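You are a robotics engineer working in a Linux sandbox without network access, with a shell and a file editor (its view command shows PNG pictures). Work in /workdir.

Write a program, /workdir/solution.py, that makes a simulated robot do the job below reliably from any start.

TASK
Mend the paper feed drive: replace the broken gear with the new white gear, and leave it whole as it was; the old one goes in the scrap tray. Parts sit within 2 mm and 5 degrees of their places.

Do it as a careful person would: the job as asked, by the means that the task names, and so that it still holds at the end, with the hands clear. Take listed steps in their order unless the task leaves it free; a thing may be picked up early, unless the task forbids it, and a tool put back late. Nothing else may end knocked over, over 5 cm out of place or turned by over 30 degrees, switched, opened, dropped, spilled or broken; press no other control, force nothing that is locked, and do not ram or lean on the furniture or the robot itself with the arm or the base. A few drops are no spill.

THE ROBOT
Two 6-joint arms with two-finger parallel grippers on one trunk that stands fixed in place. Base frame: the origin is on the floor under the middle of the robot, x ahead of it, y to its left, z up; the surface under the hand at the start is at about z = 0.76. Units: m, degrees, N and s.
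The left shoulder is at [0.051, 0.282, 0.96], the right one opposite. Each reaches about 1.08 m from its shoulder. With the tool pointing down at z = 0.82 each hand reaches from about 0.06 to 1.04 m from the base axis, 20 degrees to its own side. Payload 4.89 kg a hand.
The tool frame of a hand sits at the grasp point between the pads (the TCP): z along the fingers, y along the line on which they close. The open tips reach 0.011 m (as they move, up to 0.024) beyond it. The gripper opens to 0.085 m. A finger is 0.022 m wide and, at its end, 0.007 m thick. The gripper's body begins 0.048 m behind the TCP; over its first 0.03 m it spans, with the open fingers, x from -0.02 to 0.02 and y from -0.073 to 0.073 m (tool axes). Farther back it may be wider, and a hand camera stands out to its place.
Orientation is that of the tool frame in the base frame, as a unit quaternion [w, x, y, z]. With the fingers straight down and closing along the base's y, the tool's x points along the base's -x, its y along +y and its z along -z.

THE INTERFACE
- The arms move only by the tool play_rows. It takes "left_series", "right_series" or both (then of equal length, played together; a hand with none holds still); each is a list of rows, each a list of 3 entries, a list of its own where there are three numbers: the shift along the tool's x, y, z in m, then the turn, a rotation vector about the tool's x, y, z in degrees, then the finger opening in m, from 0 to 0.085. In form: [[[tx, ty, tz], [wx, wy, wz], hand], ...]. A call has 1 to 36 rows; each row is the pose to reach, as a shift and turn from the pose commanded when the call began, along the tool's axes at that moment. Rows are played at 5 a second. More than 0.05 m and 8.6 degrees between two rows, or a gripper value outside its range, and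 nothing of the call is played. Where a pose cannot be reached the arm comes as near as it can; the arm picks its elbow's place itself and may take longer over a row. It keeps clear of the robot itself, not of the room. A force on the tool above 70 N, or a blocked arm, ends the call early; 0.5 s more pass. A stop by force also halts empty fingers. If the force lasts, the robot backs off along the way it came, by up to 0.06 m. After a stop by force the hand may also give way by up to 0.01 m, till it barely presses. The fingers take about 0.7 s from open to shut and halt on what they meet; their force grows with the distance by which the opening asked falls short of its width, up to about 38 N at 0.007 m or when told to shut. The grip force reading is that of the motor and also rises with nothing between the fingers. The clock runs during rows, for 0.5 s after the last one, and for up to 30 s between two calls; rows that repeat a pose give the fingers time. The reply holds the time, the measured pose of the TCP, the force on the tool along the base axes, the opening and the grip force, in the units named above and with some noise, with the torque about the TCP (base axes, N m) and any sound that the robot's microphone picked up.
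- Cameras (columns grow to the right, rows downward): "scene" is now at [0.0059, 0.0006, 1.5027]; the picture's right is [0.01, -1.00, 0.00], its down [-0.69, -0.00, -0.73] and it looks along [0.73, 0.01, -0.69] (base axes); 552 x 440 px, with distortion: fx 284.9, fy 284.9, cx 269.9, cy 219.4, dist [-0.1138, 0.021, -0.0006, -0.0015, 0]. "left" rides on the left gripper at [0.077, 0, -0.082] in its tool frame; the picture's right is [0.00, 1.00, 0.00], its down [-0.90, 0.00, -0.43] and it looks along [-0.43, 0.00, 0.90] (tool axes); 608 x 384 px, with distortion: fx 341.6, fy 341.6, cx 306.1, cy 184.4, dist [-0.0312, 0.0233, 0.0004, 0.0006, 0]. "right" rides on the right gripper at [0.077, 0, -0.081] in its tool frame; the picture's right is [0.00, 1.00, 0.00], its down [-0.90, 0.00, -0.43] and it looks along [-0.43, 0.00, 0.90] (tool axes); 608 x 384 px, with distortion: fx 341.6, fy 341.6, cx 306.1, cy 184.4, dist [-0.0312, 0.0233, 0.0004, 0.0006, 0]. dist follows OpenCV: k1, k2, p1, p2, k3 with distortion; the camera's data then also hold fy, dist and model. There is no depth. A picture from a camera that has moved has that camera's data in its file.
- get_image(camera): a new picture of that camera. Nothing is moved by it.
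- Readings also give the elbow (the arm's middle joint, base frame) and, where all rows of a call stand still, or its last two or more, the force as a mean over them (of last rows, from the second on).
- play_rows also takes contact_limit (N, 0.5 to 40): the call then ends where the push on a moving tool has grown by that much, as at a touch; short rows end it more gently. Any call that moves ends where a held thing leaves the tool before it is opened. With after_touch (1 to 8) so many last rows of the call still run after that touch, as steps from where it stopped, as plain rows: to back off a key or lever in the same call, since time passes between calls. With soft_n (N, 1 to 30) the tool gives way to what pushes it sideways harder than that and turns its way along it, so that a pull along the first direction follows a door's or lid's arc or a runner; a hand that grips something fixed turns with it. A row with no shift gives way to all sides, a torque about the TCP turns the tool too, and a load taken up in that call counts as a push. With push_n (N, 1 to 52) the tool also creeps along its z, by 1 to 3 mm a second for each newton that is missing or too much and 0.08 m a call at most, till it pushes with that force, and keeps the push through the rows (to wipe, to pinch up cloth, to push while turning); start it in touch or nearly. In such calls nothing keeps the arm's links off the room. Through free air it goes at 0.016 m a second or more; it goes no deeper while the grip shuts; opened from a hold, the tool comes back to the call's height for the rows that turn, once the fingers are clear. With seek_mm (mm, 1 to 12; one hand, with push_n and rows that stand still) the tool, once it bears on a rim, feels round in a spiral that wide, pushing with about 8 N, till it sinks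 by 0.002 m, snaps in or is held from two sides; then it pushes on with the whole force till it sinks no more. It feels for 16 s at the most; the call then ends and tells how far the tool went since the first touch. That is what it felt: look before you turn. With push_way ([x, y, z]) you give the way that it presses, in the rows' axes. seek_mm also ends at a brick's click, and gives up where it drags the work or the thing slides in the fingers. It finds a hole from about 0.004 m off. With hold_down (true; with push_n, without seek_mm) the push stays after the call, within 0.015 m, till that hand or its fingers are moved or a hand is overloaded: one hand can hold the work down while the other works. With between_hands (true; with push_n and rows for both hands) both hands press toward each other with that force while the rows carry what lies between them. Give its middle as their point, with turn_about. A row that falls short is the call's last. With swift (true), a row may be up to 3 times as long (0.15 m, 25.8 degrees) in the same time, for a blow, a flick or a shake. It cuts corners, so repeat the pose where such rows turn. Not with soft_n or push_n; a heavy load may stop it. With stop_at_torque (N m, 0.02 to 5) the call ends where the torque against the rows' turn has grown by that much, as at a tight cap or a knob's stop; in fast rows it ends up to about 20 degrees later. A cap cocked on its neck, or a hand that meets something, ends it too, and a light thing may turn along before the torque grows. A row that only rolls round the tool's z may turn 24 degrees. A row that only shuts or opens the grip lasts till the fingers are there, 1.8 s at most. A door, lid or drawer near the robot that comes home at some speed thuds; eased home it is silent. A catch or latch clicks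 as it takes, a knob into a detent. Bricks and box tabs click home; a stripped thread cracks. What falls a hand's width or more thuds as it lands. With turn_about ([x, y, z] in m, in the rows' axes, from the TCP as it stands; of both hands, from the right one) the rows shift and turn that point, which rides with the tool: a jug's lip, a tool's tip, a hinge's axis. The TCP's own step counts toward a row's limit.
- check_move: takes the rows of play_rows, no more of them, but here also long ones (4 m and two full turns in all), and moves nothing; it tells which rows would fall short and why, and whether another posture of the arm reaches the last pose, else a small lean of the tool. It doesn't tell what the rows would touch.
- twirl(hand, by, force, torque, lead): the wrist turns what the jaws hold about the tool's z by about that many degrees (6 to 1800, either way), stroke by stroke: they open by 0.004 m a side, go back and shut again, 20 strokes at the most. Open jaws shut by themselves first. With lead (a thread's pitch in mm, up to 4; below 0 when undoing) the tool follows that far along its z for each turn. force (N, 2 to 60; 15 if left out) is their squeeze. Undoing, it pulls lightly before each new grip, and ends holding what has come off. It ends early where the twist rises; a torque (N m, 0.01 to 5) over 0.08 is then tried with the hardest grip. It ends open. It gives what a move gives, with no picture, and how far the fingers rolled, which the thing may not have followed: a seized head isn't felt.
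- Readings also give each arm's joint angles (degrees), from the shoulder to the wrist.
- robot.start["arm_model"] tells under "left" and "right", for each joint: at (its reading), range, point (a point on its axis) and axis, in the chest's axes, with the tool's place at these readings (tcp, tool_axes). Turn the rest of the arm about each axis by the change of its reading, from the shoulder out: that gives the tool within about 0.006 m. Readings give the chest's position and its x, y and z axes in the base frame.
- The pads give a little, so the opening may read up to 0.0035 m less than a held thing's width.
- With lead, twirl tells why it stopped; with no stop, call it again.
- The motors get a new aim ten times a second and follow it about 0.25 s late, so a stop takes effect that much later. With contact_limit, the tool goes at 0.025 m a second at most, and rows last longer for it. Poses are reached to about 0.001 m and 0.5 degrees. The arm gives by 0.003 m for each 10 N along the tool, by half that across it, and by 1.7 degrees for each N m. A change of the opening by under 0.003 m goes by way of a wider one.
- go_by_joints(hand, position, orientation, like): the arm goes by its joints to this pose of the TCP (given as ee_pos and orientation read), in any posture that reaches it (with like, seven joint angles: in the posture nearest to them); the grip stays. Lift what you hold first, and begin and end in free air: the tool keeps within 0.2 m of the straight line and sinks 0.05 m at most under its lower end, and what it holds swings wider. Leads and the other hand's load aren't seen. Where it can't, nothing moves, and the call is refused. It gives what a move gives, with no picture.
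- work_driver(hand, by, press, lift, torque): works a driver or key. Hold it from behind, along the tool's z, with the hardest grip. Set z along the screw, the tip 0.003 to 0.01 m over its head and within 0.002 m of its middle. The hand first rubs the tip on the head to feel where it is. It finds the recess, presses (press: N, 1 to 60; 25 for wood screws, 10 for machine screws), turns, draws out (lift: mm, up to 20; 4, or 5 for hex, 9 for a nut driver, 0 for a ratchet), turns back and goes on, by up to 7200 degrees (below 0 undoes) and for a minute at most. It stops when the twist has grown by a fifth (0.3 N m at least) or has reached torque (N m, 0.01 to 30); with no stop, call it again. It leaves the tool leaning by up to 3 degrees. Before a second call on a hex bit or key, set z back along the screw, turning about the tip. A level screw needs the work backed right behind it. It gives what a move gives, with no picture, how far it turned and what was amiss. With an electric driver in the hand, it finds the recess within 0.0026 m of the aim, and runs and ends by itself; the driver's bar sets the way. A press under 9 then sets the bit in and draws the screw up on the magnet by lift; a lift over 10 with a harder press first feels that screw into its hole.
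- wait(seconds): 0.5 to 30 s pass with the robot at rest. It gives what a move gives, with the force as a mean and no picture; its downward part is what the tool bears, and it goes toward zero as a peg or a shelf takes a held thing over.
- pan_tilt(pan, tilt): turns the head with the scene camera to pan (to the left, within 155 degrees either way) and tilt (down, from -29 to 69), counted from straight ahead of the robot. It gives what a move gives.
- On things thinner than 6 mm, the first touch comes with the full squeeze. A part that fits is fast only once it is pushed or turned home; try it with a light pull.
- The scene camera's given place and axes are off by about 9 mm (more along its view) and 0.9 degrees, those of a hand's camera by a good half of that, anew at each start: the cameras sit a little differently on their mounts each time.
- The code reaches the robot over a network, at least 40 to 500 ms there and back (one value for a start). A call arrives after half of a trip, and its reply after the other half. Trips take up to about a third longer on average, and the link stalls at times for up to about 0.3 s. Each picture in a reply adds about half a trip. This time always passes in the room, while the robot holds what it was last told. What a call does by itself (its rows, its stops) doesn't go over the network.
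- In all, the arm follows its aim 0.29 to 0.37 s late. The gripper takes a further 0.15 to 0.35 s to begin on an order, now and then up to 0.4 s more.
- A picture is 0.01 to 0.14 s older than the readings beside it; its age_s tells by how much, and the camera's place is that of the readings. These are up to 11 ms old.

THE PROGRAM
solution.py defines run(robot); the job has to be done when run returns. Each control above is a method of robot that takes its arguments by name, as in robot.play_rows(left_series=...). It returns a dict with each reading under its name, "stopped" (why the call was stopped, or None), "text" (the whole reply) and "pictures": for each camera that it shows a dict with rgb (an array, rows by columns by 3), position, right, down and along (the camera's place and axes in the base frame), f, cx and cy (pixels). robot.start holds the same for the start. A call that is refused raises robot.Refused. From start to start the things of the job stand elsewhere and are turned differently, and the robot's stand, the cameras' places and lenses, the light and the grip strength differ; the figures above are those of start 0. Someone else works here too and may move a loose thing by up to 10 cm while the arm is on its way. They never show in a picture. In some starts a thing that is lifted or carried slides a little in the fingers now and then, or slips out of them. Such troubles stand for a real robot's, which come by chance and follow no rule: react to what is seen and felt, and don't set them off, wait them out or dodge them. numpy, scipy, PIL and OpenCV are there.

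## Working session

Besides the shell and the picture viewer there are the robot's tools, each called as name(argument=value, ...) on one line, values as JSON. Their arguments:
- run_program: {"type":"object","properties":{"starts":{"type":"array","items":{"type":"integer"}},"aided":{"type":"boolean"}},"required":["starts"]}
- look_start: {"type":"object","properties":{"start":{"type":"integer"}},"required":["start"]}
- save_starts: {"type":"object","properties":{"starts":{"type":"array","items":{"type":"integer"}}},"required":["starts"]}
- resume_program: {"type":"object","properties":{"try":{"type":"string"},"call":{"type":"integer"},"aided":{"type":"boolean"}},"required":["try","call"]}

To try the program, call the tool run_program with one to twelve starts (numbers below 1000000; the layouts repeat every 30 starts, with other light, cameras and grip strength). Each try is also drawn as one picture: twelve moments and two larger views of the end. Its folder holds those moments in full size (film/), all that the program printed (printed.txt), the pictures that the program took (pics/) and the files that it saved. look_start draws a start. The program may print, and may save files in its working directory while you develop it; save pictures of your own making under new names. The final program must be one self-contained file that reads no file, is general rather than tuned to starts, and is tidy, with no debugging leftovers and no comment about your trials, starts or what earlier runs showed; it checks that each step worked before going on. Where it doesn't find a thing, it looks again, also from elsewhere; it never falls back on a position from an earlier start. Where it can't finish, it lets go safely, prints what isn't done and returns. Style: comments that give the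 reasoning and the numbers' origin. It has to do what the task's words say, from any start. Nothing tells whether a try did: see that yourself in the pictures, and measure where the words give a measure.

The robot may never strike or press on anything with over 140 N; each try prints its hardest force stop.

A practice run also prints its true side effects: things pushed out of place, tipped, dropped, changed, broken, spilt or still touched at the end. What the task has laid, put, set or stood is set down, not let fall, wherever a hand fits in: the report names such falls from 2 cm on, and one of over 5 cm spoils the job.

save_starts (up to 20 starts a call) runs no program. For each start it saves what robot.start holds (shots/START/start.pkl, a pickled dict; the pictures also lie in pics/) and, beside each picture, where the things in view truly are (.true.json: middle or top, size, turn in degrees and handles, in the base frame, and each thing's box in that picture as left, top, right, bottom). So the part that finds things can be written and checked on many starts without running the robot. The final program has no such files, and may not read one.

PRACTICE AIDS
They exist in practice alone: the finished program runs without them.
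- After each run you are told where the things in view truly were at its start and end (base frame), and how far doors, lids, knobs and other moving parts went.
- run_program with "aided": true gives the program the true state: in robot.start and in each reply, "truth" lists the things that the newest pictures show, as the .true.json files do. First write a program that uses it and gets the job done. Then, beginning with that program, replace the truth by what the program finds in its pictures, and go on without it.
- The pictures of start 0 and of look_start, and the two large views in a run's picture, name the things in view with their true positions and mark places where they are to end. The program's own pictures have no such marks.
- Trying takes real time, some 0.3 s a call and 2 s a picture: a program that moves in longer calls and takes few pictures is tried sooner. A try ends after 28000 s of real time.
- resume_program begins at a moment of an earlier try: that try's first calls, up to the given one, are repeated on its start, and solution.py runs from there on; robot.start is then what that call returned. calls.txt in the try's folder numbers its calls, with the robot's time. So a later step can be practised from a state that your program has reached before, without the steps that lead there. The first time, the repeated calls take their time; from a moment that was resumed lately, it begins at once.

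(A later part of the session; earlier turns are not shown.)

```bash
cd /workdir; ls; wc -l s1_core.py s2_things.py s3_arm.py s4_job.py; ls runs | tail -15; cat runs/030_start114/printed.txt; grep -v '^    ' runs/030_start114/debug.txt | tail -60
```

```text
ba.py
build.sh
c0.txt
c1.txt
data.py
data2.py
dim1.py
dim2.py
dim3.py
dim4.py
dim5.py
dim6.py
e1.py
e2.py
e3.py
e4.py
e5.py
e6.py
e7.py
e8.py
edit.py
final.py
job_aided.py
lib.py
m0.npy
m1.npy
m_core.py
mk.sh
mont.py
mounts.pkl
o1.py
old
p1.py
p10.py
p11.py
p12.py
p2.py
p3.py
p4.py
p5.py
p6.py
p7.py
p8.py
p9.py
pics
pose0.pkl
reach.py
replay.py
runs
s1_core.py
s2_things.py
s3_arm.py
s4_job.py
s9_debug.py
s9_drop.py
s9_move.py
shots
show.py
sim.py
solution.py
start0
stats1.py
t1.py
t_20.py
t_26.py
t_34.py
t_39.py
t_99.py
t_all.py
t_board.py
t_cal.py
t_cal2.py
t_cast.py
t_cov.py
t_cov2.py
t_cov3.py
t_cover.py
t_find.py
t_gear.py
t_gear2.py
t_gl.py
t_hunt.py
t_hunt2.py
t_ref.py
t_room.py
t_side.py
tab.py
v_bench.py
v_core.py
v_cover.py
v_drive.py
v_gear.py
v_gear2.py
vis.py
vis2.py
z1.py
z10.py
z2.py
z4.py
z5.py
z6.py
z7.py
z8.py
z8a.txt
z8b.txt
z9.py
z9a.txt
z9b.txt
  414 s1_core.py
  399 s2_things.py
  107 s3_arm.py
  503 s4_job.py
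 1423 total
029_start97
029_start98
029_start99
030_start110
030_start111
030_start112
030_start113
030_start114
030_start115
030_start116
030_start117
030_start118
030_start119
030_start120
030_start121
Stopping, because the broken gear is not to be seen. Not done: scrap the broken gear, fit the white gear, refit the blue gear, refit the cover, check the scrap tray.
  CAL 4 [ 0.6 -0.4  8.2 -0.4 -0.3 -0.2] [789.5 -30.3 802.0] yaw -0.1 tilt 0.0 share 0.78 1.9s
  spot scrap tray 0.00 None 
  spot scrap tray 0.85 [ 674.9 -236.3  764.0] yaw -14.2 tilt 0.0 err [-1.1 -1.3] true tilt 0 yaw -14.0
  spot scrap tray 0.87 [ 674.5 -234.2  764.0] yaw 166.0 tilt 0.0 err [-1.5  0.8] true tilt 0 yaw -14.0
  spot peg board 0.87 [705.2 177.0 766.0] yaw 129.6 tilt 0.0 err [ 2.2 -3.0] true tilt 0 yaw 39.0
  spot peg board 0.95 [705.0 179.9 766.0] yaw -140.7 tilt 0.0 err [ 2.0 -0.1] true tilt 0 yaw 39.0
  spot peg board 0.00 None 
## Done: find the things.
PLAN cover right h90 Stand lean0 roll0 rho0 [-0.0 -0.0 25.5] w54/67 0.1s
  pic 12 standing cover [789.3 -30.3 802.0] yaw -0.3 tilt 0.0 share 0.68 step [-0.2 -0.0  0.0  0.0  0.0 -0.1] err [-0.6 -0.3  0.0] true tilt 0 yaw 0.0 0.3s
  pic 13 held cover [669.4 -29.4 803.5] yaw -0.1 tilt 0.2 share 0.90 step [-0.5 -0.1 -0.0 -0.2  0.2  0.1] err [-0.6 -0.4  0.5] true tilt 0 yaw 0.0 0.3s
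  pic 14 placed cover [669.4 -30.3 760.1] yaw -0.2 tilt 0.1 share 0.81 step [-0.1 -0.4  0.2  0.0  0.0 -0.1] err [-0.6 -0.3  0.1] true tilt 0 yaw 0.0 0.4s
## Done: take the cover off.
PLAN blue gear right h90 Goal lean0 roll0 rho0 [-0.0 -0.0 23.2] w44/57 0.3s
  pic 15 standing blue gear [789.4 -62.2 803.0] yaw -0.1 tilt 0.0 share 0.89 step [-0.1  0.6 -0.0 -0.0 -0.0  0.0] err [-0.6 -0.2  0.5] true tilt 0 yaw 0.0 0.2s
  pic 16 held blue gear [651.4 184.0 811.1] yaw -5.5 tilt 0.5 share 0.86 step [-0.6 -0.5  1.1 -0.2  0.8  0.0] err [-0.4 -0.9  0.6] true tilt 0 yaw -5.0 0.4s
  pic 16 refine peg board [703.6 178.8 766.0] yaw -140.7 tilt 0.0 [ 1.8 -0.1  0.0  0.0  0.0  0.0] err [ 0.6 -1.2] true tilt 0 yaw 39.0
  pic 17 placed blue gear [649.8 184.7 766.2] yaw -6.0 tilt 0.2 share 0.94 step [-0.3  0.1 -0.2 -0.3  0.1 -0.0] err [-0.1 -0.4  0.7] true tilt 0 yaw -6.0 0.2s
## Done: take the blue gear off.
PLAN broken gear right h90 Goal lean0 roll0 rho0 [-0.0 -0.0 23.9] w39/52 0.2s
  pic 18 standing broken gear [789.6 -33.8 803.0] yaw -0.1 tilt 0.0 share 0.00 step [ 0.0  0.2 -0.0  0.0 -0.0  0.0] err [-0.4  0.2  0.0] true tilt 0 yaw 0.0 0.2s
## Going on from a fresh look: the broken gear has moved.
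  spot peg board 0.74 [701.6 187.5 766.0] yaw -51.4 tilt 0.0 err [-2.4  7.5] true tilt 0 yaw 39.0
  spot scrap tray 0.72 [ 676.1 -229.8  764.0] yaw 167.6 tilt 0.0 err [0.1 5.2] true tilt 0 yaw -14.0
  pic 19 glimpses broken gear [[790.0, -34.0, 795.0]] [0.79, -0.034, 0.814] 0.1s
  pic 22 identify broken gear [789.4 -33.9 802.1] yaw 0.1 tilt 0.6 share 0.00 step [-0.2  0.1 -0.9 -0.5  0.3  0.2] err [-0.6  0.2 -0.9] true tilt 0 yaw 0.0 1.3s
  spot peg board 0.00 None 
  spot scrap tray 0.00 None 
  pic 23 glimpses broken gear [] [0.79, -0.034, 0.814] 0.0s
  spot peg board 0.78 [706.5 179.4 766.0] yaw -138.8 tilt 0.0 err [ 2.5 -0.6] true tilt 0 yaw 39.0
  spot scrap tray 0.00 None 
  pic 24 glimpses broken gear [[787.0, -33.0, 795.0]] [0.79, -0.034, 0.814] 0.1s
  pic 27 identify broken gear [789.8 -34.2 801.2] yaw 0.0 tilt 0.6 share 0.00 step [ 0.3 -0.2 -1.8 -0.6  0.0  0.1] err [-0.2 -0.1 -1.8] true tilt 0 yaw 0.0 1.2s
  spot peg board 0.00 None 
  spot scrap tray 0.79 [ 675.5 -234.3  764.0] yaw 166.0 tilt 0.0 err [-0.5  0.7] true tilt 0 yaw -14.0
  pic 28 glimpses broken gear [[789.0, -35.0, 795.0]] [0.79, -0.034, 0.814] 0.0s
  pic 31 identify broken gear [789.4 -34.2 802.0] yaw 0.0 tilt 0.9 share 0.00 step [-0.1 -0.2 -1.0 -0.4  0.9  0.1] err [-0.4 -0.1 -1.0] true tilt 0 yaw 0.0 1.3s
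  spot peg board 0.00 None 
  spot scrap tray 0.00 None 
  pic 32 glimpses broken gear [[790.0, -36.0, 795.0]] [0.79, -0.034, 0.814] 0.1s
  pic 35 identify broken gear [789.4 -34.5 801.3] yaw 0.0 tilt 1.2 share 0.00 step [-0.1 -0.5 -1.7 -1.1  0.6  0.2] err [-0.4 -0.3 -1.7] true tilt 0 yaw 0.0 1.2s
  spot peg board 0.00 None 
  spot scrap tray 0.00 None 
  pic 36 glimpses broken gear [[789.0, -33.0, 795.0]] [0.79, -0.034, 0.814] 0.1s
  pic 39 identify broken gear [789.5 -33.8 802.6] yaw 0.1 tilt 0.1 share 0.00 step [-0.1  0.2 -0.4 -0.1  0.1  0.2] err [-0.5  0.2 -0.4] true tilt 0 yaw 0.0 1.2s
  spot peg board 0.00 None 
  spot scrap tray 0.00 None 
  pic 40 glimpses broken gear [[787.0, -36.0, 795.0]] [0.79, -0.034, 0.814] 0.1s
  pic 43 identify broken gear [790.1 -33.9 801.3] yaw -0.4 tilt 0.2 share 0.00 step [ 0.5  0.1 -1.7  0.1 -0.2 -0.3] err [ 0.0  0.1 -1.7] true tilt 0 yaw 0.0 1.3s
  spot peg board 0.53 [708.7 174.7 766.0] yaw 140.5 tilt 0.0 err [ 4.7 -5.3] true tilt 0 yaw 39.0
  spot scrap tray 0.76 [ 673.0 -234.5  764.0] yaw 165.3 tilt 0.0 err [-3.0  0.5] true tilt 0 yaw -14.0
  pic 44 glimpses broken gear [[790.0, -35.0, 795.0]] [0.79, -0.034, 0.814] 0.1s
  pic 47 identify broken gear [789.6 -34.0 801.6] yaw 0.0 tilt 0.6 share 0.00 step [ 0.0 -0.0 -1.4 -0.6  0.1  0.1] err [-0.4  0.1 -1.4] true tilt 0 yaw 0.0 1.2s
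  spot peg board 0.00 None 
  spot scrap tray 0.00 None 
  pic 48 glimpses broken gear [] [0.79, -0.034, 0.814] 0.1s
  spot peg board 0.00 None 
  spot scrap tray 0.00 None 
  pic 49 glimpses broken gear [] [0.79, -0.034, 0.814] 0.1s
## Stopping, because the broken gear is not to be seen. Not done: scrap the broken gear, fit the white gear, refit the blue gear, refit the cover, check the scrap tray.
```

```bash
cd /workdir; cat s1_core.py
```

```text
"""Mend the paper feed drive.

As the leaflet shows: the cover comes off, then the blue gear, which overlaps the broken one; the
broken gear goes to the scrap tray, the white gear onto its shaft, and blue gear and cover go back.

Things are found by fitting small models to the hand cameras' pictures. Their sizes (in mm) and
colours are measured on the parts; places always come from this run's pictures. Every transfer is
one loop: see the part, plan a grip that clears its neighbours, take it, measure it in the fingers,
set it down by touch, and see that it is there. Whatever goes amiss leads back into that loop.
"""
from collections import namedtuple
from dataclasses import dataclass
from functools import partial
from itertools import product

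import cv2
import numpy as np
from scipy.spatial.transform import Rotation

MM = 0.001
UP = np.array([0.0, 0.0, 1.0])
TABLE_Z = 0.76
RANDOM = np.random.default_rng(0)


# ---------------------------------------------------------------- geometry

def turn(axis, degrees):
    return Rotation.from_rotvec(np.radians(degrees) * np.asarray(axis, float)).as_matrix()


def unit(v):
    return v / np.maximum(np.linalg.norm(v, axis=-1, keepdims=True), 1e-12)


def wrap(angle, period=360.0):
    return (angle + period / 2) % period - period / 2


def angle_between(a, b):
    return np.degrees(np.arccos(np.clip(a @ b, -1, 1)))


class Pose:
    """A frame: a * b chains two frames, pose(points) maps points out of it."""

    def __init__(self, p=(0, 0, 0), R=np.eye(3)):
        self.p, self.R = np.array(p, float), np.array(R, float)

    def __mul__(self, other):
        return Pose(self(other.p), self.R @ other.R)

    def __call__(self, points):
        return np.asarray(points, float) @ self.R.T + self.p

    def inv(self):
        return Pose(-self.R.T @ self.p, self.R.T)

    def raised(self, millimetres):
        return Pose(self.p + UP * millimetres * MM, self.R)

    def at_height_of(self, other):
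        return self.raised((other.p[2] - self.p[2]) / MM)

    def nudged(self, step):
        """Shifted by step[:3] (mm) and turned by step[3:] (degrees), along its own axes."""
        step = np.asarray(step, float)
        return self * Pose(step[:3] * MM, Rotation.from_rotvec(step[3:], degrees=True).as_matrix())

    def step_to(self, other):
        gap = self.inv() * other
        return np.r_[gap.p / MM, Rotation.from_matrix(gap.R).as_rotvec(degrees=True)]

    def near(self, other, millimetres, degrees):
        step = self.step_to(other)
        return np.linalg.norm(step[:3]) < millimetres and np.linalg.norm(step[3:]) < degrees

    def scatter(self, steps, points):
        """The points as each of many nudged poses would map them: steps x points x 3."""
        spins = Rotation.from_rotvec(steps[:, 3:], degrees=True).as_matrix()
        return points @ (self.R @ spins).swapaxes(1, 2) + self(steps[:, None, :3] * MM)

    @property
    def yaw(self):
        return np.degrees(np.arctan2(self.R[1, 0], self.R[0, 0]))

    @property
    def tilt(self):
        return angle_between(self.R[:, 2], UP)


def flat(x, y, z, yaw=0.0):
    """An upright frame, given in mm and degrees."""
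    return Pose(np.array([x, y, z]) * MM, turn(UP, yaw))


OVER = Pose(R=turn((1, 0, 0), 180))


def lattice(xs, ys, zs):
    return np.stack(np.meshgrid(xs, ys, zs, indexing="ij"), -1).reshape(-1, 3) * MM


def circle(radius, z, count=24):
    a = np.arange(count) * 2 * np.pi / count
    return np.column_stack([radius * np.cos(a), radius * np.sin(a), np.full(count, z)]) * MM


# ---------------------------------------------------------------- the hand

# The hand camera in the tool frame as specified (its axes: right, down, along).
CAMERA = Pose((0.077, 0, -0.082), turn((0, 1, 0), -25.5) @ turn(UP, 90))


@dataclass
class Grip:
    """The tool's pose in a part's frame, the width between the pads, and the opening that frees it (mm)."""
    pose: Pose
    width: float
    opening: float


def downward(heading, lean=0.0, roll=0.0):
    """Fingers down; the camera looks toward `heading`, and so do the fingers, by `lean`. `roll` tips the pads' line."""
    return Rotation.from_euler("ZXY", (heading, roll, 180 - lean), degrees=True).as_matrix()


def heading_of(tool):
    return np.degrees(np.arctan2(-tool.R[0, 1], tool.R[1, 1]))


def lean_of(tool):
    return np.degrees(np.arctan2(-tool.R[2, 0], -tool.R[2, 2]))


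def roll_of(tool):
    return 90 - angle_between(tool.R[:, 1], UP)


def workable(lean):
    """Leaning forward brings the camera down to the table, leaning back the wrist."""
    return -72 < wrap(lean) < 47


def tip_reach(opening):
    """How far (mm) the finger tips stand beyond the TCP: 11 open, 24 shut, on an arc."""
    return 24 - 13 * (max(opening - 10, 0) / 75) ** 2


def finger_hulls(opening):
    """Pad and linkage of each finger as convex hulls in the tool frame."""
    y, z = opening / 2, tip_reach(opening)
    tip = lattice((-11, 11), (y, y + 7), z)
    root = lattice((-11, 11), (y, y + 16), (z - 45, z - 22))
    knuckle = lattice((-20, 20), (y + 2, 73), (-70, z - 50))
    return [np.vstack(part) * (1, side, 1) for part in ((tip, root), (root, knuckle)) for side in (1, -1)]


def hand_points(width, opening):
    """Points on the fingers, all the way from `opening` to `width`, and on body, camera and wrist."""
    z = tip_reach(width)
    finger = [lattice(np.linspace(-11, 11, 5), np.linspace(width / 2, opening / 2 + thick, 4), z - back)
              for back, thick in ((0, 7), (12, 9.5), (24, 12), (37, 14), (46, 31))]
    body, camera = lattice((-20, 0, 20), (20, 45, 73), (-48, -78)), lattice((55, 80, 104), (7, 22), (-64, -88, -112))
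    half = np.vstack([*finger, body, camera, lattice((-50, 50), (15, 45), range(-80, -301, -20))])
    return np.vstack([half, half * (1, -1, 1)])


# ---------------------------------------------------------------- pictures

def tint(rgb):
    """Log colour ratios and, weighted less, log brightness: light and cast only add to them."""
    r, g, b = np.moveaxis(np.log(np.asarray(rgb, np.float32) + 8), -1, 0)
    return np.stack([r - g, b - (r + g) / 2, 0.15 * (r + g + b)], -1)


def colour_cast(rgb):
    """A camera's cast, from a picture's nearly grey parts: floor, paper and metal."""
    pixels, cast = np.asarray(rgb, np.float32).reshape(-1, 3), np.ones(3, np.float32)
    for saturation in (0.25, 0.12):
        grey = pixels[(np.ptp(pixels / cast, axis=1) < saturation * pixels.max(1)) & (pixels.max(1) > 60)]
        if len(grey) > 1000:
            cast = np.median(grey / grey.mean(1, keepdims=True), axis=0)
    return cast


class View:
    """One hand-camera picture. `mount` corrects the camera's stated place on the hand, `cast` its colours."""

    def __init__(self, picture, opening, mount, cast):
        self.rgb = np.asarray(picture["rgb"], np.float32) / cast
        self.K = np.array([[picture["f"], 0, picture["cx"]],
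                           [0, picture.get("fy", picture["f"]), picture["cy"]], [0, 0, 1]])
        self.dist = np.array(picture.get("dist", np.zeros(5)), float)
        axes = np.column_stack([picture["right"], picture["down"], picture["along"]])
        self.stated = Pose(picture["position"], Rotation.from_matrix(axes).as_matrix())
        self.remount(mount)
        self.smooth, soft = cv2.GaussianBlur(self.rgb, (0, 0), 0.6), cv2.GaussianBlur(self.rgb, (0, 0), 1.5)
        self.hsv = cv2.cvtColor(soft, cv2.COLOR_RGB2HSV)
        self.seen = np.ones(self.rgb.shape[:2], np.float32)
        self.tints = np.dstack([tint(soft), self.seen])
        for hull in finger_hulls(opening):
            self.hide((self.camera * CAMERA.inv())(hull))

    def remount(self, mount):
        self.camera = self.stated.nudged(mount)

    def hide(self, points):
        """Leave out the part of the picture that these points span, and 4 pixels round it."""
        hull = cv2.convexHull(np.round(self.project(points)).astype(np.int32))
        cv2.fillConvexPoly(self.seen, hull, 0)
        cv2.polylines(self.seen, [hull], True, 0, 8)
        self.tints[..., 3], self.ridge_maps = self.seen, {}

    def project(self, points):
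        q = (points - self.camera.p) @ self.camera.R
        depth = np.maximum(q[..., 2], 0.01)
        x, y = np.clip(q[..., 0] / depth, -2, 2), np.clip(q[..., 1] / depth, -2, 2)
        k1, k2, p1, p2, k3 = self.dist
        r = x * x + y * y
        gain = 1 + r * (k1 + r * (k2 + r * k3))
        u = x * gain + 2 * p1 * x * y + p2 * (r + 2 * x * x)
        v = y * gain + 2 * p2 * x * y + p1 * (r + 2 * y * y)
        return np.stack([self.K[0, 0] * u + self.K[0, 2], self.K[1, 1] * v + self.K[1, 2]], -1)

    def on_level(self, pixels, z):
        """Where the rays through these pixels meet the height z (one for all, or one each)."""
        xy = cv2.undistortPoints(np.asarray(pixels, float).reshape(-1, 1, 2), self.K, self.dist)
        rays = np.column_stack([xy.reshape(-1, 2), np.ones(len(xy))]) @ self.camera.R.T
        return self.camera.p + rays * ((z - self.camera.p[2]) / np.minimum(rays[:, 2], -0.05))[:, None]

    def sample(self, pixels, image):
        count = pixels.size // 2
        grid = np.resize(pixels.astype(np.float32), (count // 1024 + 1, 1024, 2))
        values = cv2.remap(image, grid, None, cv2.INTER_LINEAR, borderMode=cv2.BORDER_CONSTANT)
        return values.reshape(-1, *image.shape[2:])[:count].reshape(pixels.shape[:-1] + image.shape[2:])

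    def shows(self, pixels):
        return self.sample(pixels, self.seen) > 0.99

    def coloured(self, colour):
        """1 where the picture has this colour: ranges of hue (degrees) and saturation, least value."""
        (first, last), (palest, fullest), darkest = colour
        hue, saturation, value = np.moveaxis(self.hsv, -1, 0)
        return self.seen * (((hue - first) % 360 <= last - first) & (saturation >= palest)
                            & (saturation <= fullest) & (value >= darkest))

    def patches(self, colour, z, areas):
        """The middles of the patches of a colour whose area (mm2), at the height z, is in range."""
        middles = []
        mask = self.coloured(colour).astype(np.uint8)
        for outline in cv2.findContours(mask, cv2.RETR_EXTERNAL, cv2.CHAIN_APPROX_SIMPLE)[0]:
            moments = cv2.moments((self.on_level(cv2.convexHull(outline), z)[:, :2] / MM).astype(np.float32))
            if areas[0] < moments["m00"] < areas[1]:
                middles.append(np.r_[np.array([moments["m10"], moments["m01"]]) / moments["m00"] * MM, z])
        return middles

    def ridges(self, width):
        """Edge map, smeared over `width` pixels, as (cos, sin) of twice the edge's normal.

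        Faint and bold edges count nearly alike, so the clear cover shows; the broad slopes of
        the table's sheen drop out in the difference of two blurs."""
        if width not in self.ridge_maps:
            image, seen = cv2.GaussianBlur(self.rgb, (0, 0), 1.0), self.seen[..., None]
            gx, gy = cv2.Sobel(image, -1, 1, 0) / 8, cv2.Sobel(image, -1, 0, 1) / 8
            xx, xy, yy = (gx * gx).sum(2), (gx * gy).sum(2), (gy * gy).sum(2)
            edge = seen * np.dstack([xx - yy, 2 * xy]) / (xx + yy + 6)[..., None]
            self.ridge_maps[width] = seen * (cv2.GaussianBlur(edge, (0, 0), width)
                                             - cv2.GaussianBlur(edge, (0, 0), 3 * width + 2))
        return self.ridge_maps[width]

    def roughness(self):
        """Near 1 where edges run every way within a few pixels, as on a row of teeth; 0 on plain edges."""
        gx, gy = cv2.Sobel(self.smooth, -1, 1, 0) / 8, cv2.Sobel(self.smooth, -1, 0, 1) / 8
        xx, xy, yy = (cv2.GaussianBlur(product.sum(2), (0, 0), 1.8) for product in (gx * gx, gx * gy, gy * gy))
        least = (xx + yy) / 2 - np.hypot((xx - yy) / 2, xy)
        return self.seen * least / (least + 12 + 0.05 * (xx + yy))


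# ---------------------------------------------------------------- searching and fitting
# A span or slack gives, for each of a pose's six steps, how far it may be off.
# An edge model gives, for a camera at `eye` (in the thing's own frame), rows of six numbers:
# a point on an edge and the edge's direction. A colour model's rows are a point and its tint.

def line(a, b, step=2.0):
    a, b = np.array(a, float), np.array(b, float)
    count = max(1, round(np.linalg.norm(b - a) / step))
    points = a + (b - a) * ((np.arange(count) + 0.5) / count)[:, None]
    return np.hstack([points * MM, np.tile(unit(b - a), (count, 1))])


def ring(radius, z, count):
    points = circle(radius, z, count)
    return np.hstack([points, unit(np.cross(UP, points))])


def rectangle(half_x, half_y, z, trim, step=2.0):
    """The four straight sides of a rectangle, `trim` short of its corners."""
    return np.vstack([line((s * half_x, trim - half_y, z), (s * half_x, half_y - trim, z), step) for s in (1, -1)]
                     + [line((trim - half_x, s * half_y, z), (half_x - trim, s * half_y, z), step) for s in (1, -1)])


def paint(rgb, *points):
    points = np.vstack([some[:, :3] for some in points])
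    return np.hstack([points, np.tile(tint(rgb), (len(points), 1))])


def best(finds):
    """Of (pose, score, ...) tuples, the one with the highest score."""
    return max(finds, key=lambda find: find[1])


def in_batches(score, steps):
    return np.concatenate([score(some) for some in np.array_split(steps, len(steps) // 1500 + 1)])


def search(score, pose, span, cell):
    """The best pose within the span: sample each cell a few times, then close in on the best.

    score(steps, stage) rates the nudged poses, more strictly from stage to stage.
    Returns the pose and its score."""
    span = np.array(span, float)
    count = int(np.clip(3 * np.prod(np.maximum(1, span / cell)), 600, 60000))
    steps, spread = RANDOM.uniform(-1, 1, (count, 6)) * span, np.minimum(span, cell)
    for stage in range(5):
        scores = in_batches(lambda some: score(some, stage), steps)
        kept = steps[np.argsort(-scores)[:24 >> stage]]
        steps = np.vstack([kept, np.repeat(kept, 480 // len(kept), axis=0)])
        steps[len(kept):] += RANDOM.normal(0, 0.6, steps[len(kept):].shape) * spread
        spread = spread * 0.6
    return pose.nudged(kept[0]), scores.max()


def colour_score(view, pose, steps, colours):
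    """Correlation of the model's tints with the picture's, for each nudged pose."""
    wanted = colours[:, 3:] - colours[:, 3:].mean(0)
    found, seen = np.split(view.sample(view.project(pose.scatter(steps, colours[:, :3])), view.tints), [3], axis=2)
    found = seen * (found - (seen * found).sum(1, keepdims=True) / (seen.sum(1, keepdims=True) + 1e-6))
    # The floor under the picture's variance keeps plain patches from scoring by their grain.
    variance = (found ** 2).sum((1, 2)) + 0.1 * (wanted ** 2).sum()
    return (found * wanted).sum((1, 2)) / np.sqrt(variance * (wanted ** 2).sum())


def search_colours(view, pose, colours, span):
    return search(lambda steps, _: colour_score(view, pose, steps, colours), pose, span, (2, 2, 2, 4, 4, 3))


def edge_score(view, pose, steps, edges, width):
    """How well the edges lie on edges in the picture, for each nudged pose."""
    ends = np.vstack([edges[:, :3], edges[:, :3] + 0.5 * MM * edges[:, 3:]])
    start, end = np.split(view.project(pose.scatter(steps, ends)), 2, axis=1)
    u, v = np.moveaxis(unit(end - start), -1, 0)
    found = view.sample(start, view.ridges(width))
    return np.mean(found[..., 0] * (v * v - u * u) - found[..., 1] * 2 * u * v, axis=1)


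def search_edges(views, pose, model, span, width=4):
    def score(steps, stage):
        eyes = [pose.nudged(steps[0] * (stage > 0)).inv()(view.camera.p) for view in views]
        return np.mean([edge_score(view, pose, steps, model(eye)[::1 if stage else 3], max(1, width >> stage))
                        for view, eye in zip(views, eyes)], axis=0)

    return search(score, pose, span, np.array((0.4, 0.4, 0.6, 0.6, 0.6, 0.4)) * width)


def find_edges(view, pose, model, reach, run):
    """For each model point, the colour step across its edge that is nearest and clearest.

    It looks `reach` pixels to either side and averages over `run` pixels along the edge. Returns
    the model points in view, their edge normals, the pixels found and a weight that grows from
    0 to 1 as the step rises out of the picture's grain."""
    edges = model(pose.inv()(view.camera.p))
    edges = edges[view.shows(view.project(pose(edges[:, :3])))]
    pixels = view.project(pose(edges[:, :3]))
    along = unit(view.project(pose(edges[:, :3] + 0.2 * MM * edges[:, 3:])) - pixels)
    normal = along[:, ::-1] * (1, -1)
    offsets = np.arange(-reach - 1, reach + 1.01, 0.5)
    grid = (pixels[:, None, None] + offsets[:, None, None] * normal[:, None, None]
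            + np.linspace(-run, run, 2 * int(np.ceil(run)) + 1)[:, None] * along[:, None, None])
    profile = view.sample(grid, view.smooth).mean(2)
    slope = np.linalg.norm(profile[:, 2:] - profile[:, :-2], axis=-1)
    left, mid, right, offsets = slope[:, :-2], slope[:, 1:-1], slope[:, 2:], offsets[2:-2]
    clear = mid / (mid + 6.0) * ((mid >= left) & (mid > right))
    pick = np.arange(len(clear)), np.argmax(clear * np.exp(-0.5 * (offsets / (0.7 * reach)) ** 2), axis=1)
    bend = np.minimum(left[pick] - 2 * mid[pick] + right[pick], -1e-6)
    offset = offsets[pick[1]] + np.clip(0.25 * (left[pick] - right[pick]) / bend, -0.25, 0.25)
    return edges[:, :3], normal, pixels + offset[:, None] * normal, clear[pick]


def misfit(views, pose, matches):
    return np.concatenate([np.sum((view.project(pose(points)) - found) * normal, axis=1)
                           for view, (points, normal, found, _) in zip(views, matches)])


def solve(residuals, matches, step, slack, scale):
    """Robust Gauss-Newton steps. Returns the step and the share of edges then met to 0.7 px."""
    free, weight = np.flatnonzero(slack), np.concatenate([match[3] for match in matches])
    prior, step = 1 / np.array(slack, float)[free] ** 2, step.copy()
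    for _ in range(3):
        error = residuals(step)
        slope = np.column_stack([residuals(step + 0.01 * np.eye(len(step))[i]) - error for i in free]) / 0.01
        # Neighbouring edge points share their errors, so each counts as if it were 1.5 px off.
        weighted = slope.T * (weight ** 2 / (1 + (error / scale) ** 2) / 1.5 ** 2)
        step[free] -= np.linalg.solve(weighted @ slope + np.diag(prior), weighted @ error + prior * step[free])
    return step, np.sum((np.abs(residuals(step)) < 0.7) & (weight > 0.3)) / max(len(weight), 40)


def fit(views, pose, model, slack, reaches=(3, 2, 1.5, 1.5), run=2.0):
    """Pull the model onto the pictures' edges. Returns the pose and the share of edges met."""
    step = np.zeros(6)
    for reach in reaches:
        matches = [find_edges(view, pose.nudged(step), model, reach, run) for view in views]
        step, share = solve(lambda step: misfit(views, pose.nudged(step), matches), matches, step, slack, reach / 4)
    return pose.nudged(step), share
```

```bash
cd /workdir; cat s2_things.py
```

```text
# ---------------------------------------------------------------- the things on the bench
# Each thing has a pose and tells its solid columns, so that the hand can keep clear of it.

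# Hue, saturation and least value, wide enough for the cameras' casts and the table's sheen.
TEAL, BROWN, RED = ((165, 204), (0.12, 1), 30), ((14, 36), (0.28, 1), 40), ((-15, 12), (0.3, 1), 40)
BLUE, BEIGE, WHITE = ((206, 245), (0.18, 1), 30), ((33, 66), (0.14, 0.55), 70), ((0, 360), (0, 0.14), 100)
TABLE_RGB = (42, 97, 110)


def column(pose, half_x, half_y, radius, top, slope=0):
    """A column whose plan is a rectangle grown by `radius`; `top` is above the pose (mm) and may slope along x."""
    return np.r_[pose.p[:2], np.radians(pose.yaw), half_x * MM, half_y * MM, radius * MM, slope, pose.p[2] + top * MM]


def bareness(views, patches):
    """For each patch of points on the table, the share of them that some view shows bare."""
    return np.max([view.sample(view.project(patches), view.coloured(TEAL)) for view in views], axis=0).mean(-1)


class Support:
    """A thing that parts are taken from and put on. It stands level, at a known height."""
    anchor = np.zeros(3)  # the middle of its patch of colour
    pose = None

    def bears(self, part):
        return bool(np.all(np.abs(self.pose.inv()(part.pose.p)) < np.array(self.extent) * MM))

    def is_at(self, pose):
        """Does the pose differ from the known one by no more than pictures from afar and from close by do?"""
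        return pose is not None and pose.near(self.pose, 10, 5)

    def spot(self, view):
        """Try the colour model on every patch of its colour, turned every way. Returns pose and score."""
        found = [(None, 0.0)]
        for middle in view.patches(self.colour, TABLE_Z + self.level * MM + self.anchor[2], self.areas):
            if 0.3 < middle[0] < 1.1 and abs(middle[1]) < 0.7:
                shifted = self.colours - np.r_[self.anchor, 0, 0, 0]
                pose, score = search_colours(view, Pose(middle), shifted, (self.leeway, self.leeway, 0, 0, 0, 180))
                found.append((pose * Pose(-self.anchor), score * self.is_real(view, pose * Pose(-self.anchor))))
        return best(found)

    def is_real(self, view, pose):
        return True

    def refine(self, view):
        """Its pose as seen from close by, or None if it is not there. What is fixed stays as it is."""
        return self.pose


class Drive(Support):
    """Its frame is the middle of the plate's top; y runs from the blue gear to the motor's pinion."""
    name, level, extent, symmetry = "drive", 42, (35, 77, 10), 360
    colour, areas, leeway, sure = BLUE, (200, 4000), 12, 0.62
    LAST, MIDDLE, FIRST, MOTOR = (flat(0, y, 1) for y in (-32.5, -3.7, 22.8, 48.4))
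    anchor = LAST((0, 0, 0.018))
    # How far the bare table reaches behind it, strip by strip along y; the leaflet needs 60 to stay clear of it.
    STRIPS = np.arange(-720, 721, 60)
    room = np.full(len(STRIPS), 60)
    colours = np.vstack([
        paint((80, 84, 88), FIRST(circle(17, 5, 20)[:11]), FIRST(circle(4, 12, 6))),  # black gear
        paint((170, 155, 90), MOTOR(circle(3.8, 4, 8))),  # brass pinion
        paint((180, 155, 60), line((-31.8, 40, 0), (-31.8, 68, 0), 3)),  # yellow label
        paint((55, 57, 60), lattice((-6.5, 6.5), (-85, -73, 73, 85), (2.7, 2.7))),  # clamps
        paint((130, 138, 140), rectangle(26, 67, 0, 0, 10)),  # plate
        paint((100, 125, 175), LAST(circle(19, 18, 20)), LAST(circle(13, 18, 10))),  # blue gear
        paint((170, 160, 125), MIDDLE(circle(16.5, 11.7, 20)[:11]), MIDDLE(circle(4, 22, 6)))])  # broken gear

    def is_real(self, view, pose):
        """The leaflet has a drawing of it, but that has paper all round, not table or tray."""
        pixels = view.project(pose(rectangle(60, 112, -42, 0, 10)[:, :3]))
        return view.sample(pixels, view.coloured(TEAL) + view.coloured(RED)).sum() > 0.5 * view.shows(pixels).sum()

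    @staticmethod
    def edges(eye):
        """Label, plate and clamps: they show with the cover on or off."""
        x, y = eye[:2] / MM
        edges = [line((-29.9, 40, 0), (-29.9, 67, 0))] + [line((-33.2, y, 0), (-30.4, y, 0), 1) for y in (38.5, 69)]
        for s in (1, -1):
            edges += [line((34.2 * s, -69, z), (34.2 * s, 69, z), 3) for z in ((0, -1.9) if s * x > 36 else (0,))]
            z = 2.7 if s * y > 70 else 0
            edges.append(line((-8, 71.1 * s, z), (8, 71.1 * s, z), 1.5))
            for t in (1, -1):
                if s * y < 77:
                    edges.append(line((12 * t, 76 * s, 0), (28 * t, 76 * s, 0)))
                z = 2.7 if t * x < 9 else 0
                edges.append(line((9 * t, 72 * s, z), (9 * t, (85 if z else 75) * s, z)))
        return np.vstack(edges)

    def calibrate(self, views):
        """From views of several sides: the camera's true place on the hand, the drive's pose, the share met.

        An error of the mount turns with the hand while the drive stays, so the two come apart."""
        matches = []
        for view in views:
            pose, _ = search_colours(view, self.pose, self.colours, (28, 28, 28, 0, 0, 8))
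            pose, _ = search_edges([view], pose, self.edges, (4, 4, 8, 0, 0, 2), 2)
            pose, _ = fit([view], pose, self.edges, (5, 5, 5, 1, 1, 1))
            matches.append(find_edges(view, pose, self.edges, 1.5, 2))

        def residuals(step):
            for view in views:
                view.remount(step[:6])
            return misfit(views, self.pose.nudged(step[6:]), matches)

        step = np.zeros(12)
        for scale in (20, 5, 1, 0.4, 0.4):
            step, share = solve(residuals, matches, step, (5, 5, 9, 0.6, 0.6, 0.6, 20, 20, 0.3, 0.05, 0.05, 5), scale)
            if scale <= 1:
                matches = [find_edges(view, self.pose.nudged(step[6:]), self.edges, 1.5, 2) for view in views]
        return step[:6], self.pose.nudged(step[6:]), share

    def measure_room(self, views):
        """The strips are sampled 15 mm wider on each side and count 10 mm short, so no corner is missed."""
        xs = np.arange(70, 301, 10)
        cells = np.array([[lattice(x, y + np.arange(-45, 46, 10), -self.level) for x in xs] for y in self.STRIPS])
        self.room = 60 + 10 * np.cumprod(bareness(views, self.pose(cells)) > 0.75, axis=1).sum(1).clip(1) - 10

    def way_out(self, part):
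        """The shift that draws a gear out from under the plate's edge, should it have rolled there."""
        x, y, z = self.pose.inv()(part.pose.p) / MM
        return self.pose.R[:, 0] * np.sign(x) * max(0, 62 - abs(x)) * MM * (z < -10 and abs(y) < 100)

    def columns(self):
        parts = [(Pose(), 45, 96, 0, -36), (Pose(), 35, 77, 0, 0), (Pose(), 20, 90, 0, -2),  # base, plate, stands
                 (self.LAST, 0, 0, 2, 30), (self.MIDDLE, 0, 0, 2, 24.5),  # shafts
                 (self.FIRST, 0, 0, 20.5, 6), (self.FIRST, 0, 0, 7.5, 17), (self.MOTOR, 0, 0, 7, 9)]
        parts += [(flat(x, y, 0), 2, 2, 0, 7) for x in (23, -23) for y in (57, -57)]  # the cover's posts
        parts += [(flat(0, y, 0), 9, 8, 0, 8) for y in (79, -79)]  # clamps and their bolts
        # Where the bare table ends, the leaflet may stand: it leans back by 26 degrees and is 270 high.
        parts += [(flat(x + 70, y, -self.level), 70, 30, 0, 155, 2) for x, y in zip(self.room, self.STRIPS)]
        return [column(self.pose * where, *size) for where, *size in parts]


class Board(Support):
    """The peg board, 137 square. Its frame is the middle of its top."""
    name, level, extent, symmetry = "peg board", 6, (68, 68, 10), 90
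    colour, areas, leeway, sure = BROWN, (6000, 26000), 20, 0.72
    PEGS = [flat(x, y, 0) for x in (38.1, -38.1) for y in (38.1, -38.1)]
    colours = np.vstack([paint((140, 98, 65), rectangle(62, 62, 0, 0, 10), rectangle(18, 18, 0, 0, 12)),
                         paint(TABLE_RGB, rectangle(77, 77, -6, 0, 10))])

    @staticmethod
    def edges(eye):
        """The outline of its top, the lower edge of each side that faces the camera, and the pegs' sides."""
        top = rectangle(68.7, 68.7, 0, 6)
        outward = np.where(np.abs(top[:, :3]) > 67 * MM, np.sign(top[:, :3]), 0)
        lower = top[outward @ eye > 68 * MM] - np.r_[6 * MM * UP, 0, 0, 0]
        feet = [peg.p / MM + side * unit(np.cross(UP, eye - peg.p)) for peg in Board.PEGS for side in (2, -2)]
        return np.vstack([top, lower] + [line(foot, foot + 8 * UP, 1) for foot in feet])

    def refine(self, view):
        """The hand hides much of it, so a fit may settle a peg's width off; several starts compete."""
        rough, _ = search_edges([view], self.pose, self.edges, (14, 14, 0, 0, 0, 6))
        starts = [self.pose] + [rough * flat(x, y, 0) for x in (-3, 0, 3) for y in (-3, 0, 3)]
        pose, share = best(fit([view], start, self.edges, (4, 4, 1, 0, 0, 2), (5, 3, 2, 1.5)) for start in starts)
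        return pose.at_height_of(self.pose) if share > 0.55 else None

    def columns(self):
        return [column(self.pose, 68, 68, 0, 0)] + [column(self.pose * peg, 0, 0, 2, 10) for peg in self.PEGS]


class Tray(Support):
    """The scrap tray, 100 x 130 with sloping walls. Its frame is the middle of its floor."""
    name, level, extent, symmetry = "scrap tray", 4, (45, 60, 25), 180
    colour, areas, leeway, sure = RED, (4000, 20000), 20, 0.68
    anchor = UP * 0.015
    colours = np.vstack([paint((190, 75, 75), rectangle(46, 61, 20, 0, 10), rectangle(15, 30, 0, 0, 15)),
                         paint(TABLE_RGB, rectangle(55, 70, 20, 0, 10))])

    def refine(self, view):
        """From close by its ends may be hidden, so the old pose stays unless a new one is clearly better."""
        pose, score = search_colours(view, self.pose, self.colours, (20, 20, 0, 0, 0, 6))
        if score < colour_score(view, self.pose, np.zeros((1, 6)), self.colours)[0] + 0.05:
            pose = self.pose
        return pose if score > 0.45 else None

    def columns(self):
        walls = [(flat(45 * s, 0, 0), 5, 65) for s in (1, -1)] + [(flat(0, 60 * s, 0), 50, 5) for s in (1, -1)]
        return [column(self.pose, 50, 65, 0, 0)] + [column(self.pose * where, *half, 0, 20) for where, *half in walls]


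class Part:
    """A loose part. `pose` is where it was last seen; `lost` says that it is not there any more."""
    pose, lost = None, False

    def grips(self):
        """Each way to hold it as it lies, as (cost, grip).

        The pads stay parallel to its axis; deep, straight and central grips hold best."""
        for spin, lean in product(self.spins, range(-180, 180, 5)):
            R = downward(spin, lean)
            hand = self.pose * Pose(R=R)
            if not workable(lean_of(hand)) or abs(roll_of(hand)) > 35:
                continue
            slant = max(abs(lean_of(hand)), abs(roll_of(hand)))
            for (cost, width, height, past), shift, spare in product(self.bites(lean), self.shifts, (13, 7)):
                middle = turn(UP, spin) @ (shift, 0, height)
                pose = Pose((middle - R[:, 2] * (tip_reach(width) - past)) * MM, R)
                x, _, z = pose.inv()(self.outline).T / MM
                if np.all(z > np.where(np.abs(x) < 22, -24, -42)):  # clear of the fingers' links and the body
                    yield cost + slant / 5 + abs(shift) / 5 + (13 - spare) / 3, Grip(pose, width, width + spare)

    def bites(self, lean):
        """Where the pads may bite: cost, its width there, the height, and how far the tips go past that."""
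        return [((self.depths[0] - past) / 4, self.width, self.waist, past) for past in self.depths]

    def rest(self, grip):
        """The least of the tilts at which it can be left on the table in this grip, or None."""
        return min((tilt for tilt in self.rests if workable(lean_of(grip.pose) + tilt)), key=abs, default=None)


class Gear(Part):
    """A gear of module 0.8, in mm from the middle of its foot: a boss, the wheel, a hub or pinion on top."""
    spins, shifts = range(-180, 180, 15), (0,)
    rests = *range(-70, 71, 5), 180  # up to 70 degrees it tips onto its boss; beyond, it may stay on its rim
    distance = 0.16  # from which single teeth show well

    def __init__(self, name, colour, teeth, under, face, height):
        self.name, self.colour, self.teeth, self.height = name, colour, teeth, height
        self.under, self.face = under, face
        self.radius, self.width, self.waist = 0.4 * teeth + 0.12, 0.8 * teeth - 1, (under + face) / 2
        # How far the tips pass the wheel's middle; the deepest ends 1.8 mm above the foot.
        self.depths = [self.waist - 1.8] + [past for past in (10, 7, 5, 3.5) if past < self.waist - 3]
        self.outline = np.vstack([circle(self.radius + 1, under, 16), circle(self.radius + 1, face, 16),
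                                  circle(4.3, 0, 6), circle(7.5, height, 6)])

    def bites(self, lean):
        """Where there is no room round the wheel, hub or boss will do; they are 12 and 9 thick."""
        ends = {0: [(12, 12, self.face + 2, 0)], -180: [(12, 9, self.under - 2, 0)]}
        return super().bites(lean) + ends.get(lean, [])

    def columns(self):
        tops = self.pose(self.outline)[:, 2] / MM
        wheel, hub = self.pose((0, 0, self.waist * MM)), self.pose((0, 0, self.height * MM))
        return [column(Pose((*wheel[:2], 0)), 0, 0, self.radius + 1, tops[:32].max()),
                column(Pose((*hub[:2], 0)), 0, 0, 7.5, tops.max())]

    def side(self, eye):
        """The heights of the wheel's face and of the bore's end on the side that is turned to the eye."""
        return (self.face, self.height) if eye[2] > self.waist * MM else (self.under, 0)

    def edges(self, eye):
        """Tip, flank, root and flank of each tooth, with a tooth on the x axis; the bore, weighted thrice."""
        out, (face, end) = circle(1, 0, 4 * self.teeth) / MM, self.side(eye)
        radius = self.radius + np.resize([1.0, 0, -0.6, 0], (len(out), 1))
        way = np.cross(UP, out) + np.resize([0, -2.5, 0, 2.5], (len(out), 1)) * out
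        teeth = np.hstack([(out * radius + UP * face) * MM, unit(way)])
        return np.vstack([teeth] + [ring(2, end, 16)] * 3)

    def tooth_waves(self, view, pose, steps):
        """The beat of tooth and gap, as a complex number for each nudged pose and each tooth.

        Its angle tells where in its pitch the tooth stands; if all agree, the sum's size nears 1."""
        face, _ = self.side(pose.inv()(view.camera.p))
        rim, inside = circle(self.radius + 0.1, face, 4 * self.teeth), circle(self.radius - 2.5, face, self.teeth)
        pixels = view.project(pose.scatter(steps, np.vstack([rim, inside])))
        rim, inside = np.split(view.sample(pixels, view.smooth), [4 * self.teeth], axis=1)
        unlike = np.linalg.norm(rim.reshape(len(steps), -1, 4, 3) - inside[:, :, None], axis=-1)
        wave, seen = -unlike @ np.array([1, 1j, -1, -1j]), view.shows(pixels[:, :4 * self.teeth:4])
        return seen * wave / (np.abs(wave) + 6) / np.maximum(seen.sum(1, keepdims=True), 0.7 * self.teeth)

    def measure(self, view, guess, span):
        """The pose near the guess, and how sure that is: the share of edges met, if beat and colour agree."""
        def beat(steps, stage):
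            # At first only neighbouring teeth need be in step; in the end, all of them.
            sectors = np.linspace(0, self.teeth, max(1, 8 >> stage), endpoint=False).astype(int)
            return np.abs(np.add.reduceat(self.tooth_waves(view, guess, steps), sectors, axis=1)).sum(1)

        def attempt():
            pose, strength = search(beat, guess, span, (0.6, 0.6, 1.2, 3, 3, 1))
            phase = np.angle(self.tooth_waves(view, pose, np.zeros((1, 6))).sum(), deg=True) / self.teeth
            slack = np.minimum(span, (3, 3, 3, 6, 6, 0)) + (0, 0, 0, 0, 0, 1)
            pose, share = fit([view], pose * flat(0, 0, 0, phase), self.edges, slack, (2, 1.5, 1.5, 1), 0.5)
            colour = view.sample(view.project(pose(circle(15, self.waist))), view.coloured(self.colour)).mean()
            # A gear is round: its turn is kept as it was guessed.
            return pose * flat(0, 0, 0, (pose.inv() * guess).yaw), share * (strength > 0.35 and colour > 0.3)

        # The beat has side peaks half a pitch off, so several searches compete.
        return best(attempt() for _ in range(3))

    def standing(self, view):
        if abs(unit(self.pose.inv()(view.camera.p))[2]) < 0.6:
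            return self.pose, 1  # so nearly edge on, the teeth hide each other
        if self.pose.tilt > 0.1:
            return self.measure(view, self.pose, (5, 5, 4, 4, 4, 0))
        pose, share = self.measure(view, self.pose, (8, 8, 1.5, 0, 0, 0))
        return pose.at_height_of(self.pose), share

    def placed(self, view):
        return self.measure(view, self.pose, (5, 5, 5, 3, 3, 0))

    def held(self, view):
        """The pads centre it and square it; it can slide between them, and swing about their line."""
        across = self.pose.R.T @ view.camera.R[:, 0]
        spin = flat(0, 0, 0, np.degrees(np.arctan2(-across[0], across[1])))
        pose, share = self.measure(view, self.pose * spin, (8, 1.2, 10, 2, 14, 0))
        return pose * spin.inv(), share

    def glimpses(self, view):
        """Where it may lie, the likeliest first: round patches of its colour and size, and its last place."""
        grid = lattice(np.arange(-300, 301, 4), np.arange(-300, 301, 4), 0) + view.on_level(view.K[:2, 2], 0.795)
        probes = np.vstack([circle(10, 0, 6), circle(15, 0, 10), circle(30, 0, 16)])
        found = view.sample(view.project(grid[:, None] + probes), view.coloured(self.colour))
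        away = np.hypot(*(grid - self.pose.p)[:, :2].T)
        scores = np.maximum(found[:, :16].mean(1) - found[:, 16:].mean(1) - away / 0.5, 0.5 * (away < 3 * MM))
        guesses = []
        while scores.max() > 0.3 and len(guesses) < 3:
            guesses.append(Pose(grid[scores.argmax()]))
            scores[np.linalg.norm(grid - guesses[-1].p, axis=1) < 30 * MM] = 0
        return guesses

    def identify(self, views, guess):
        """Its pose however it lies, given a point near its wheel: first the rough ring, then the single teeth.

        The wheel looks alike from both sides; the height of the bore's end tells which one is up."""
        rings = np.vstack([circle(self.radius - 0.3, 0, 24), circle(self.radius - 6, 0, 12)])
        maps = [np.dstack([view.roughness(), view.coloured(self.colour)]) for view in views]
        blurred = [[cv2.GaussianBlur(each, (0, 0), width) for each in maps] for width in (3, 2, 1, 1, 1)]

        def ring_score(steps, stage):
            found = sum(view.sample(view.project(guess.scatter(steps, rings)), each)
                        for view, each in zip(views, blurred[stage]))
            return found[:, :24, 0].mean(1) + 0.5 * (found[:, 24:, 1] - found[:, 24:, 0]).mean(1)

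        face, _ = search(ring_score, guess, (35, 35, 32, 60, 60, 0), (3, 3, 5, 12, 12, 1))
        view = min(views, key=lambda view: angle_between(unit(view.camera.p - face.p), face.R[:, 2]))
        ways = []
        for side, height, end in 2 * ((Pose(), self.face, self.height), (OVER, self.under, 0)):
            pose, share = self.measure(view, face * side * flat(0, 0, -height), (2.5, 2.5, 4, 9, 9, 0))
            _, bore = fit(views, pose, lambda eye: ring(2, end, 24), (1, 1, 0.5, 0, 0, 0), (2, 1.5, 1), 0.5)
            ways.append(((pose, share), bore + share / 2, pose * flat(0, 0, height) * side))
            face = best(ways)[2]
        return best(ways)[0]


class Cover(Part):
    """The clear cover, 54 x 120 x 36, in mm from the middle of its rim."""
    name, width, waist, distance = "cover", 54, 22, 0.2
    spins, shifts, depths = (90, -90), (0, 15, -15, 45, -45), (16, 10, 4, -4)
    rests = 0, 90, -90, 180  # on its rim, on end or on its roof
    outline = lattice((-27, 0, 27), np.linspace(-60, 60, 9), (0, 36))

    def columns(self):
        points = self.pose(self.outline).astype(np.float32) / MM
        middle, (width, length), yaw = cv2.minAreaRect(points[:, :2].copy())
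        return [column(flat(*middle, 0, yaw), width / 2, length / 2, 0, points[:, 2].max())]

    @staticmethod
    def edges(eye):
        """Its outline and, seen through it, its walls' inner edges, where pictures show these rounded edges."""
        x, y = eye[:2] / MM
        edges = [rectangle(25.4, 58.8, 34.2, 4, 4)]
        for s in (1, -1):
            if s * x > 27:
                edges.append(line((26.9 * s, -58, 1.4), (26.9 * s, 58, 1.4)))
            else:
                edges += [line((26.8 * s, -57, 37.4), (26.8 * s, 57, 37.4)),
                          line((25.2 * s, -56, 1.4), (25.2 * s, 56, 1.4), 4)]
            if s * y > 60:
                edges.append(line((-25, 61 * s, 1.4), (25, 61 * s, 1.4), 1))
            else:
                edges += [line((-24, 59.3 * s, 37.4), (24, 59.3 * s, 37.4), 1),
                          line((-23, 58.4 * s, 1.4), (23, 58.4 * s, 1.4), 4)]
            edges += [line((25.7 * s, 61 * t, 2), (25.7 * s, 61 * t, 33))
                      for t in (1, -1) if (s * x > 27) != (t * y > 60)]
        # From its open side it looks much the same.
        edges = np.vstack(edges)
        return edges if eye[2] > 18 * MM else edges * (1, 1, -1, 1, 1, -1) + (0, 0, 36 * MM, 0, 0, 0)

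    def measure(self, view, guess, span):
        """Inner and outer edges are easily mixed up, so several starts compete."""
        starts = [guess] + [search_edges([view], guess, self.edges, span, width)[0] for width in (3, 6)]
        return best(fit([view], pose, self.edges, np.minimum(span, 3)) for pose in starts)

    def standing(self, view):
        return self.measure(view, self.pose, (8, 8, 0, 0, 0, 5) if self.pose.tilt < 1 else (4, 4, 4, 4, 4, 4))

    def placed(self, view):
        return self.measure(view, self.pose, (3, 3, 5, 2, 2, 2))

    def held(self, view):
        return self.measure(view, self.pose, (0.8, 8, 10, 8, 0.8, 0.8))

    def glimpses(self, view):
        """The best match on the table within 12 cm, and its last place."""
        last = flat(*self.pose((0, 0, 18 * MM))[:2] / MM, TABLE_Z / MM, self.pose.yaw)
        return [search_edges([view], last, self.edges, (120, 120, 0, 0, 0, 25))[0], last]

    def identify(self, views, guess):
        """It stands level on the table, lies askew on top of something, or has hardly moved."""
        ways = (guess, (30, 30, 0, 0, 0, 20)), (guess.raised(35), (35, 25, 25, 20, 40, 20)), (self.pose, (9,) * 6)
        finds = []
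        for (start, span), width in product(ways, (4, 8)):
            rough, _ = search_edges(views, start, self.edges, span, width)
            finds.append(search_edges(views, rough, self.edges, np.minimum(span, 9)))
        pose, score = best(finds)
        return pose, 3 * score  # a true match scores a fifth or more, clutter an eighth
```

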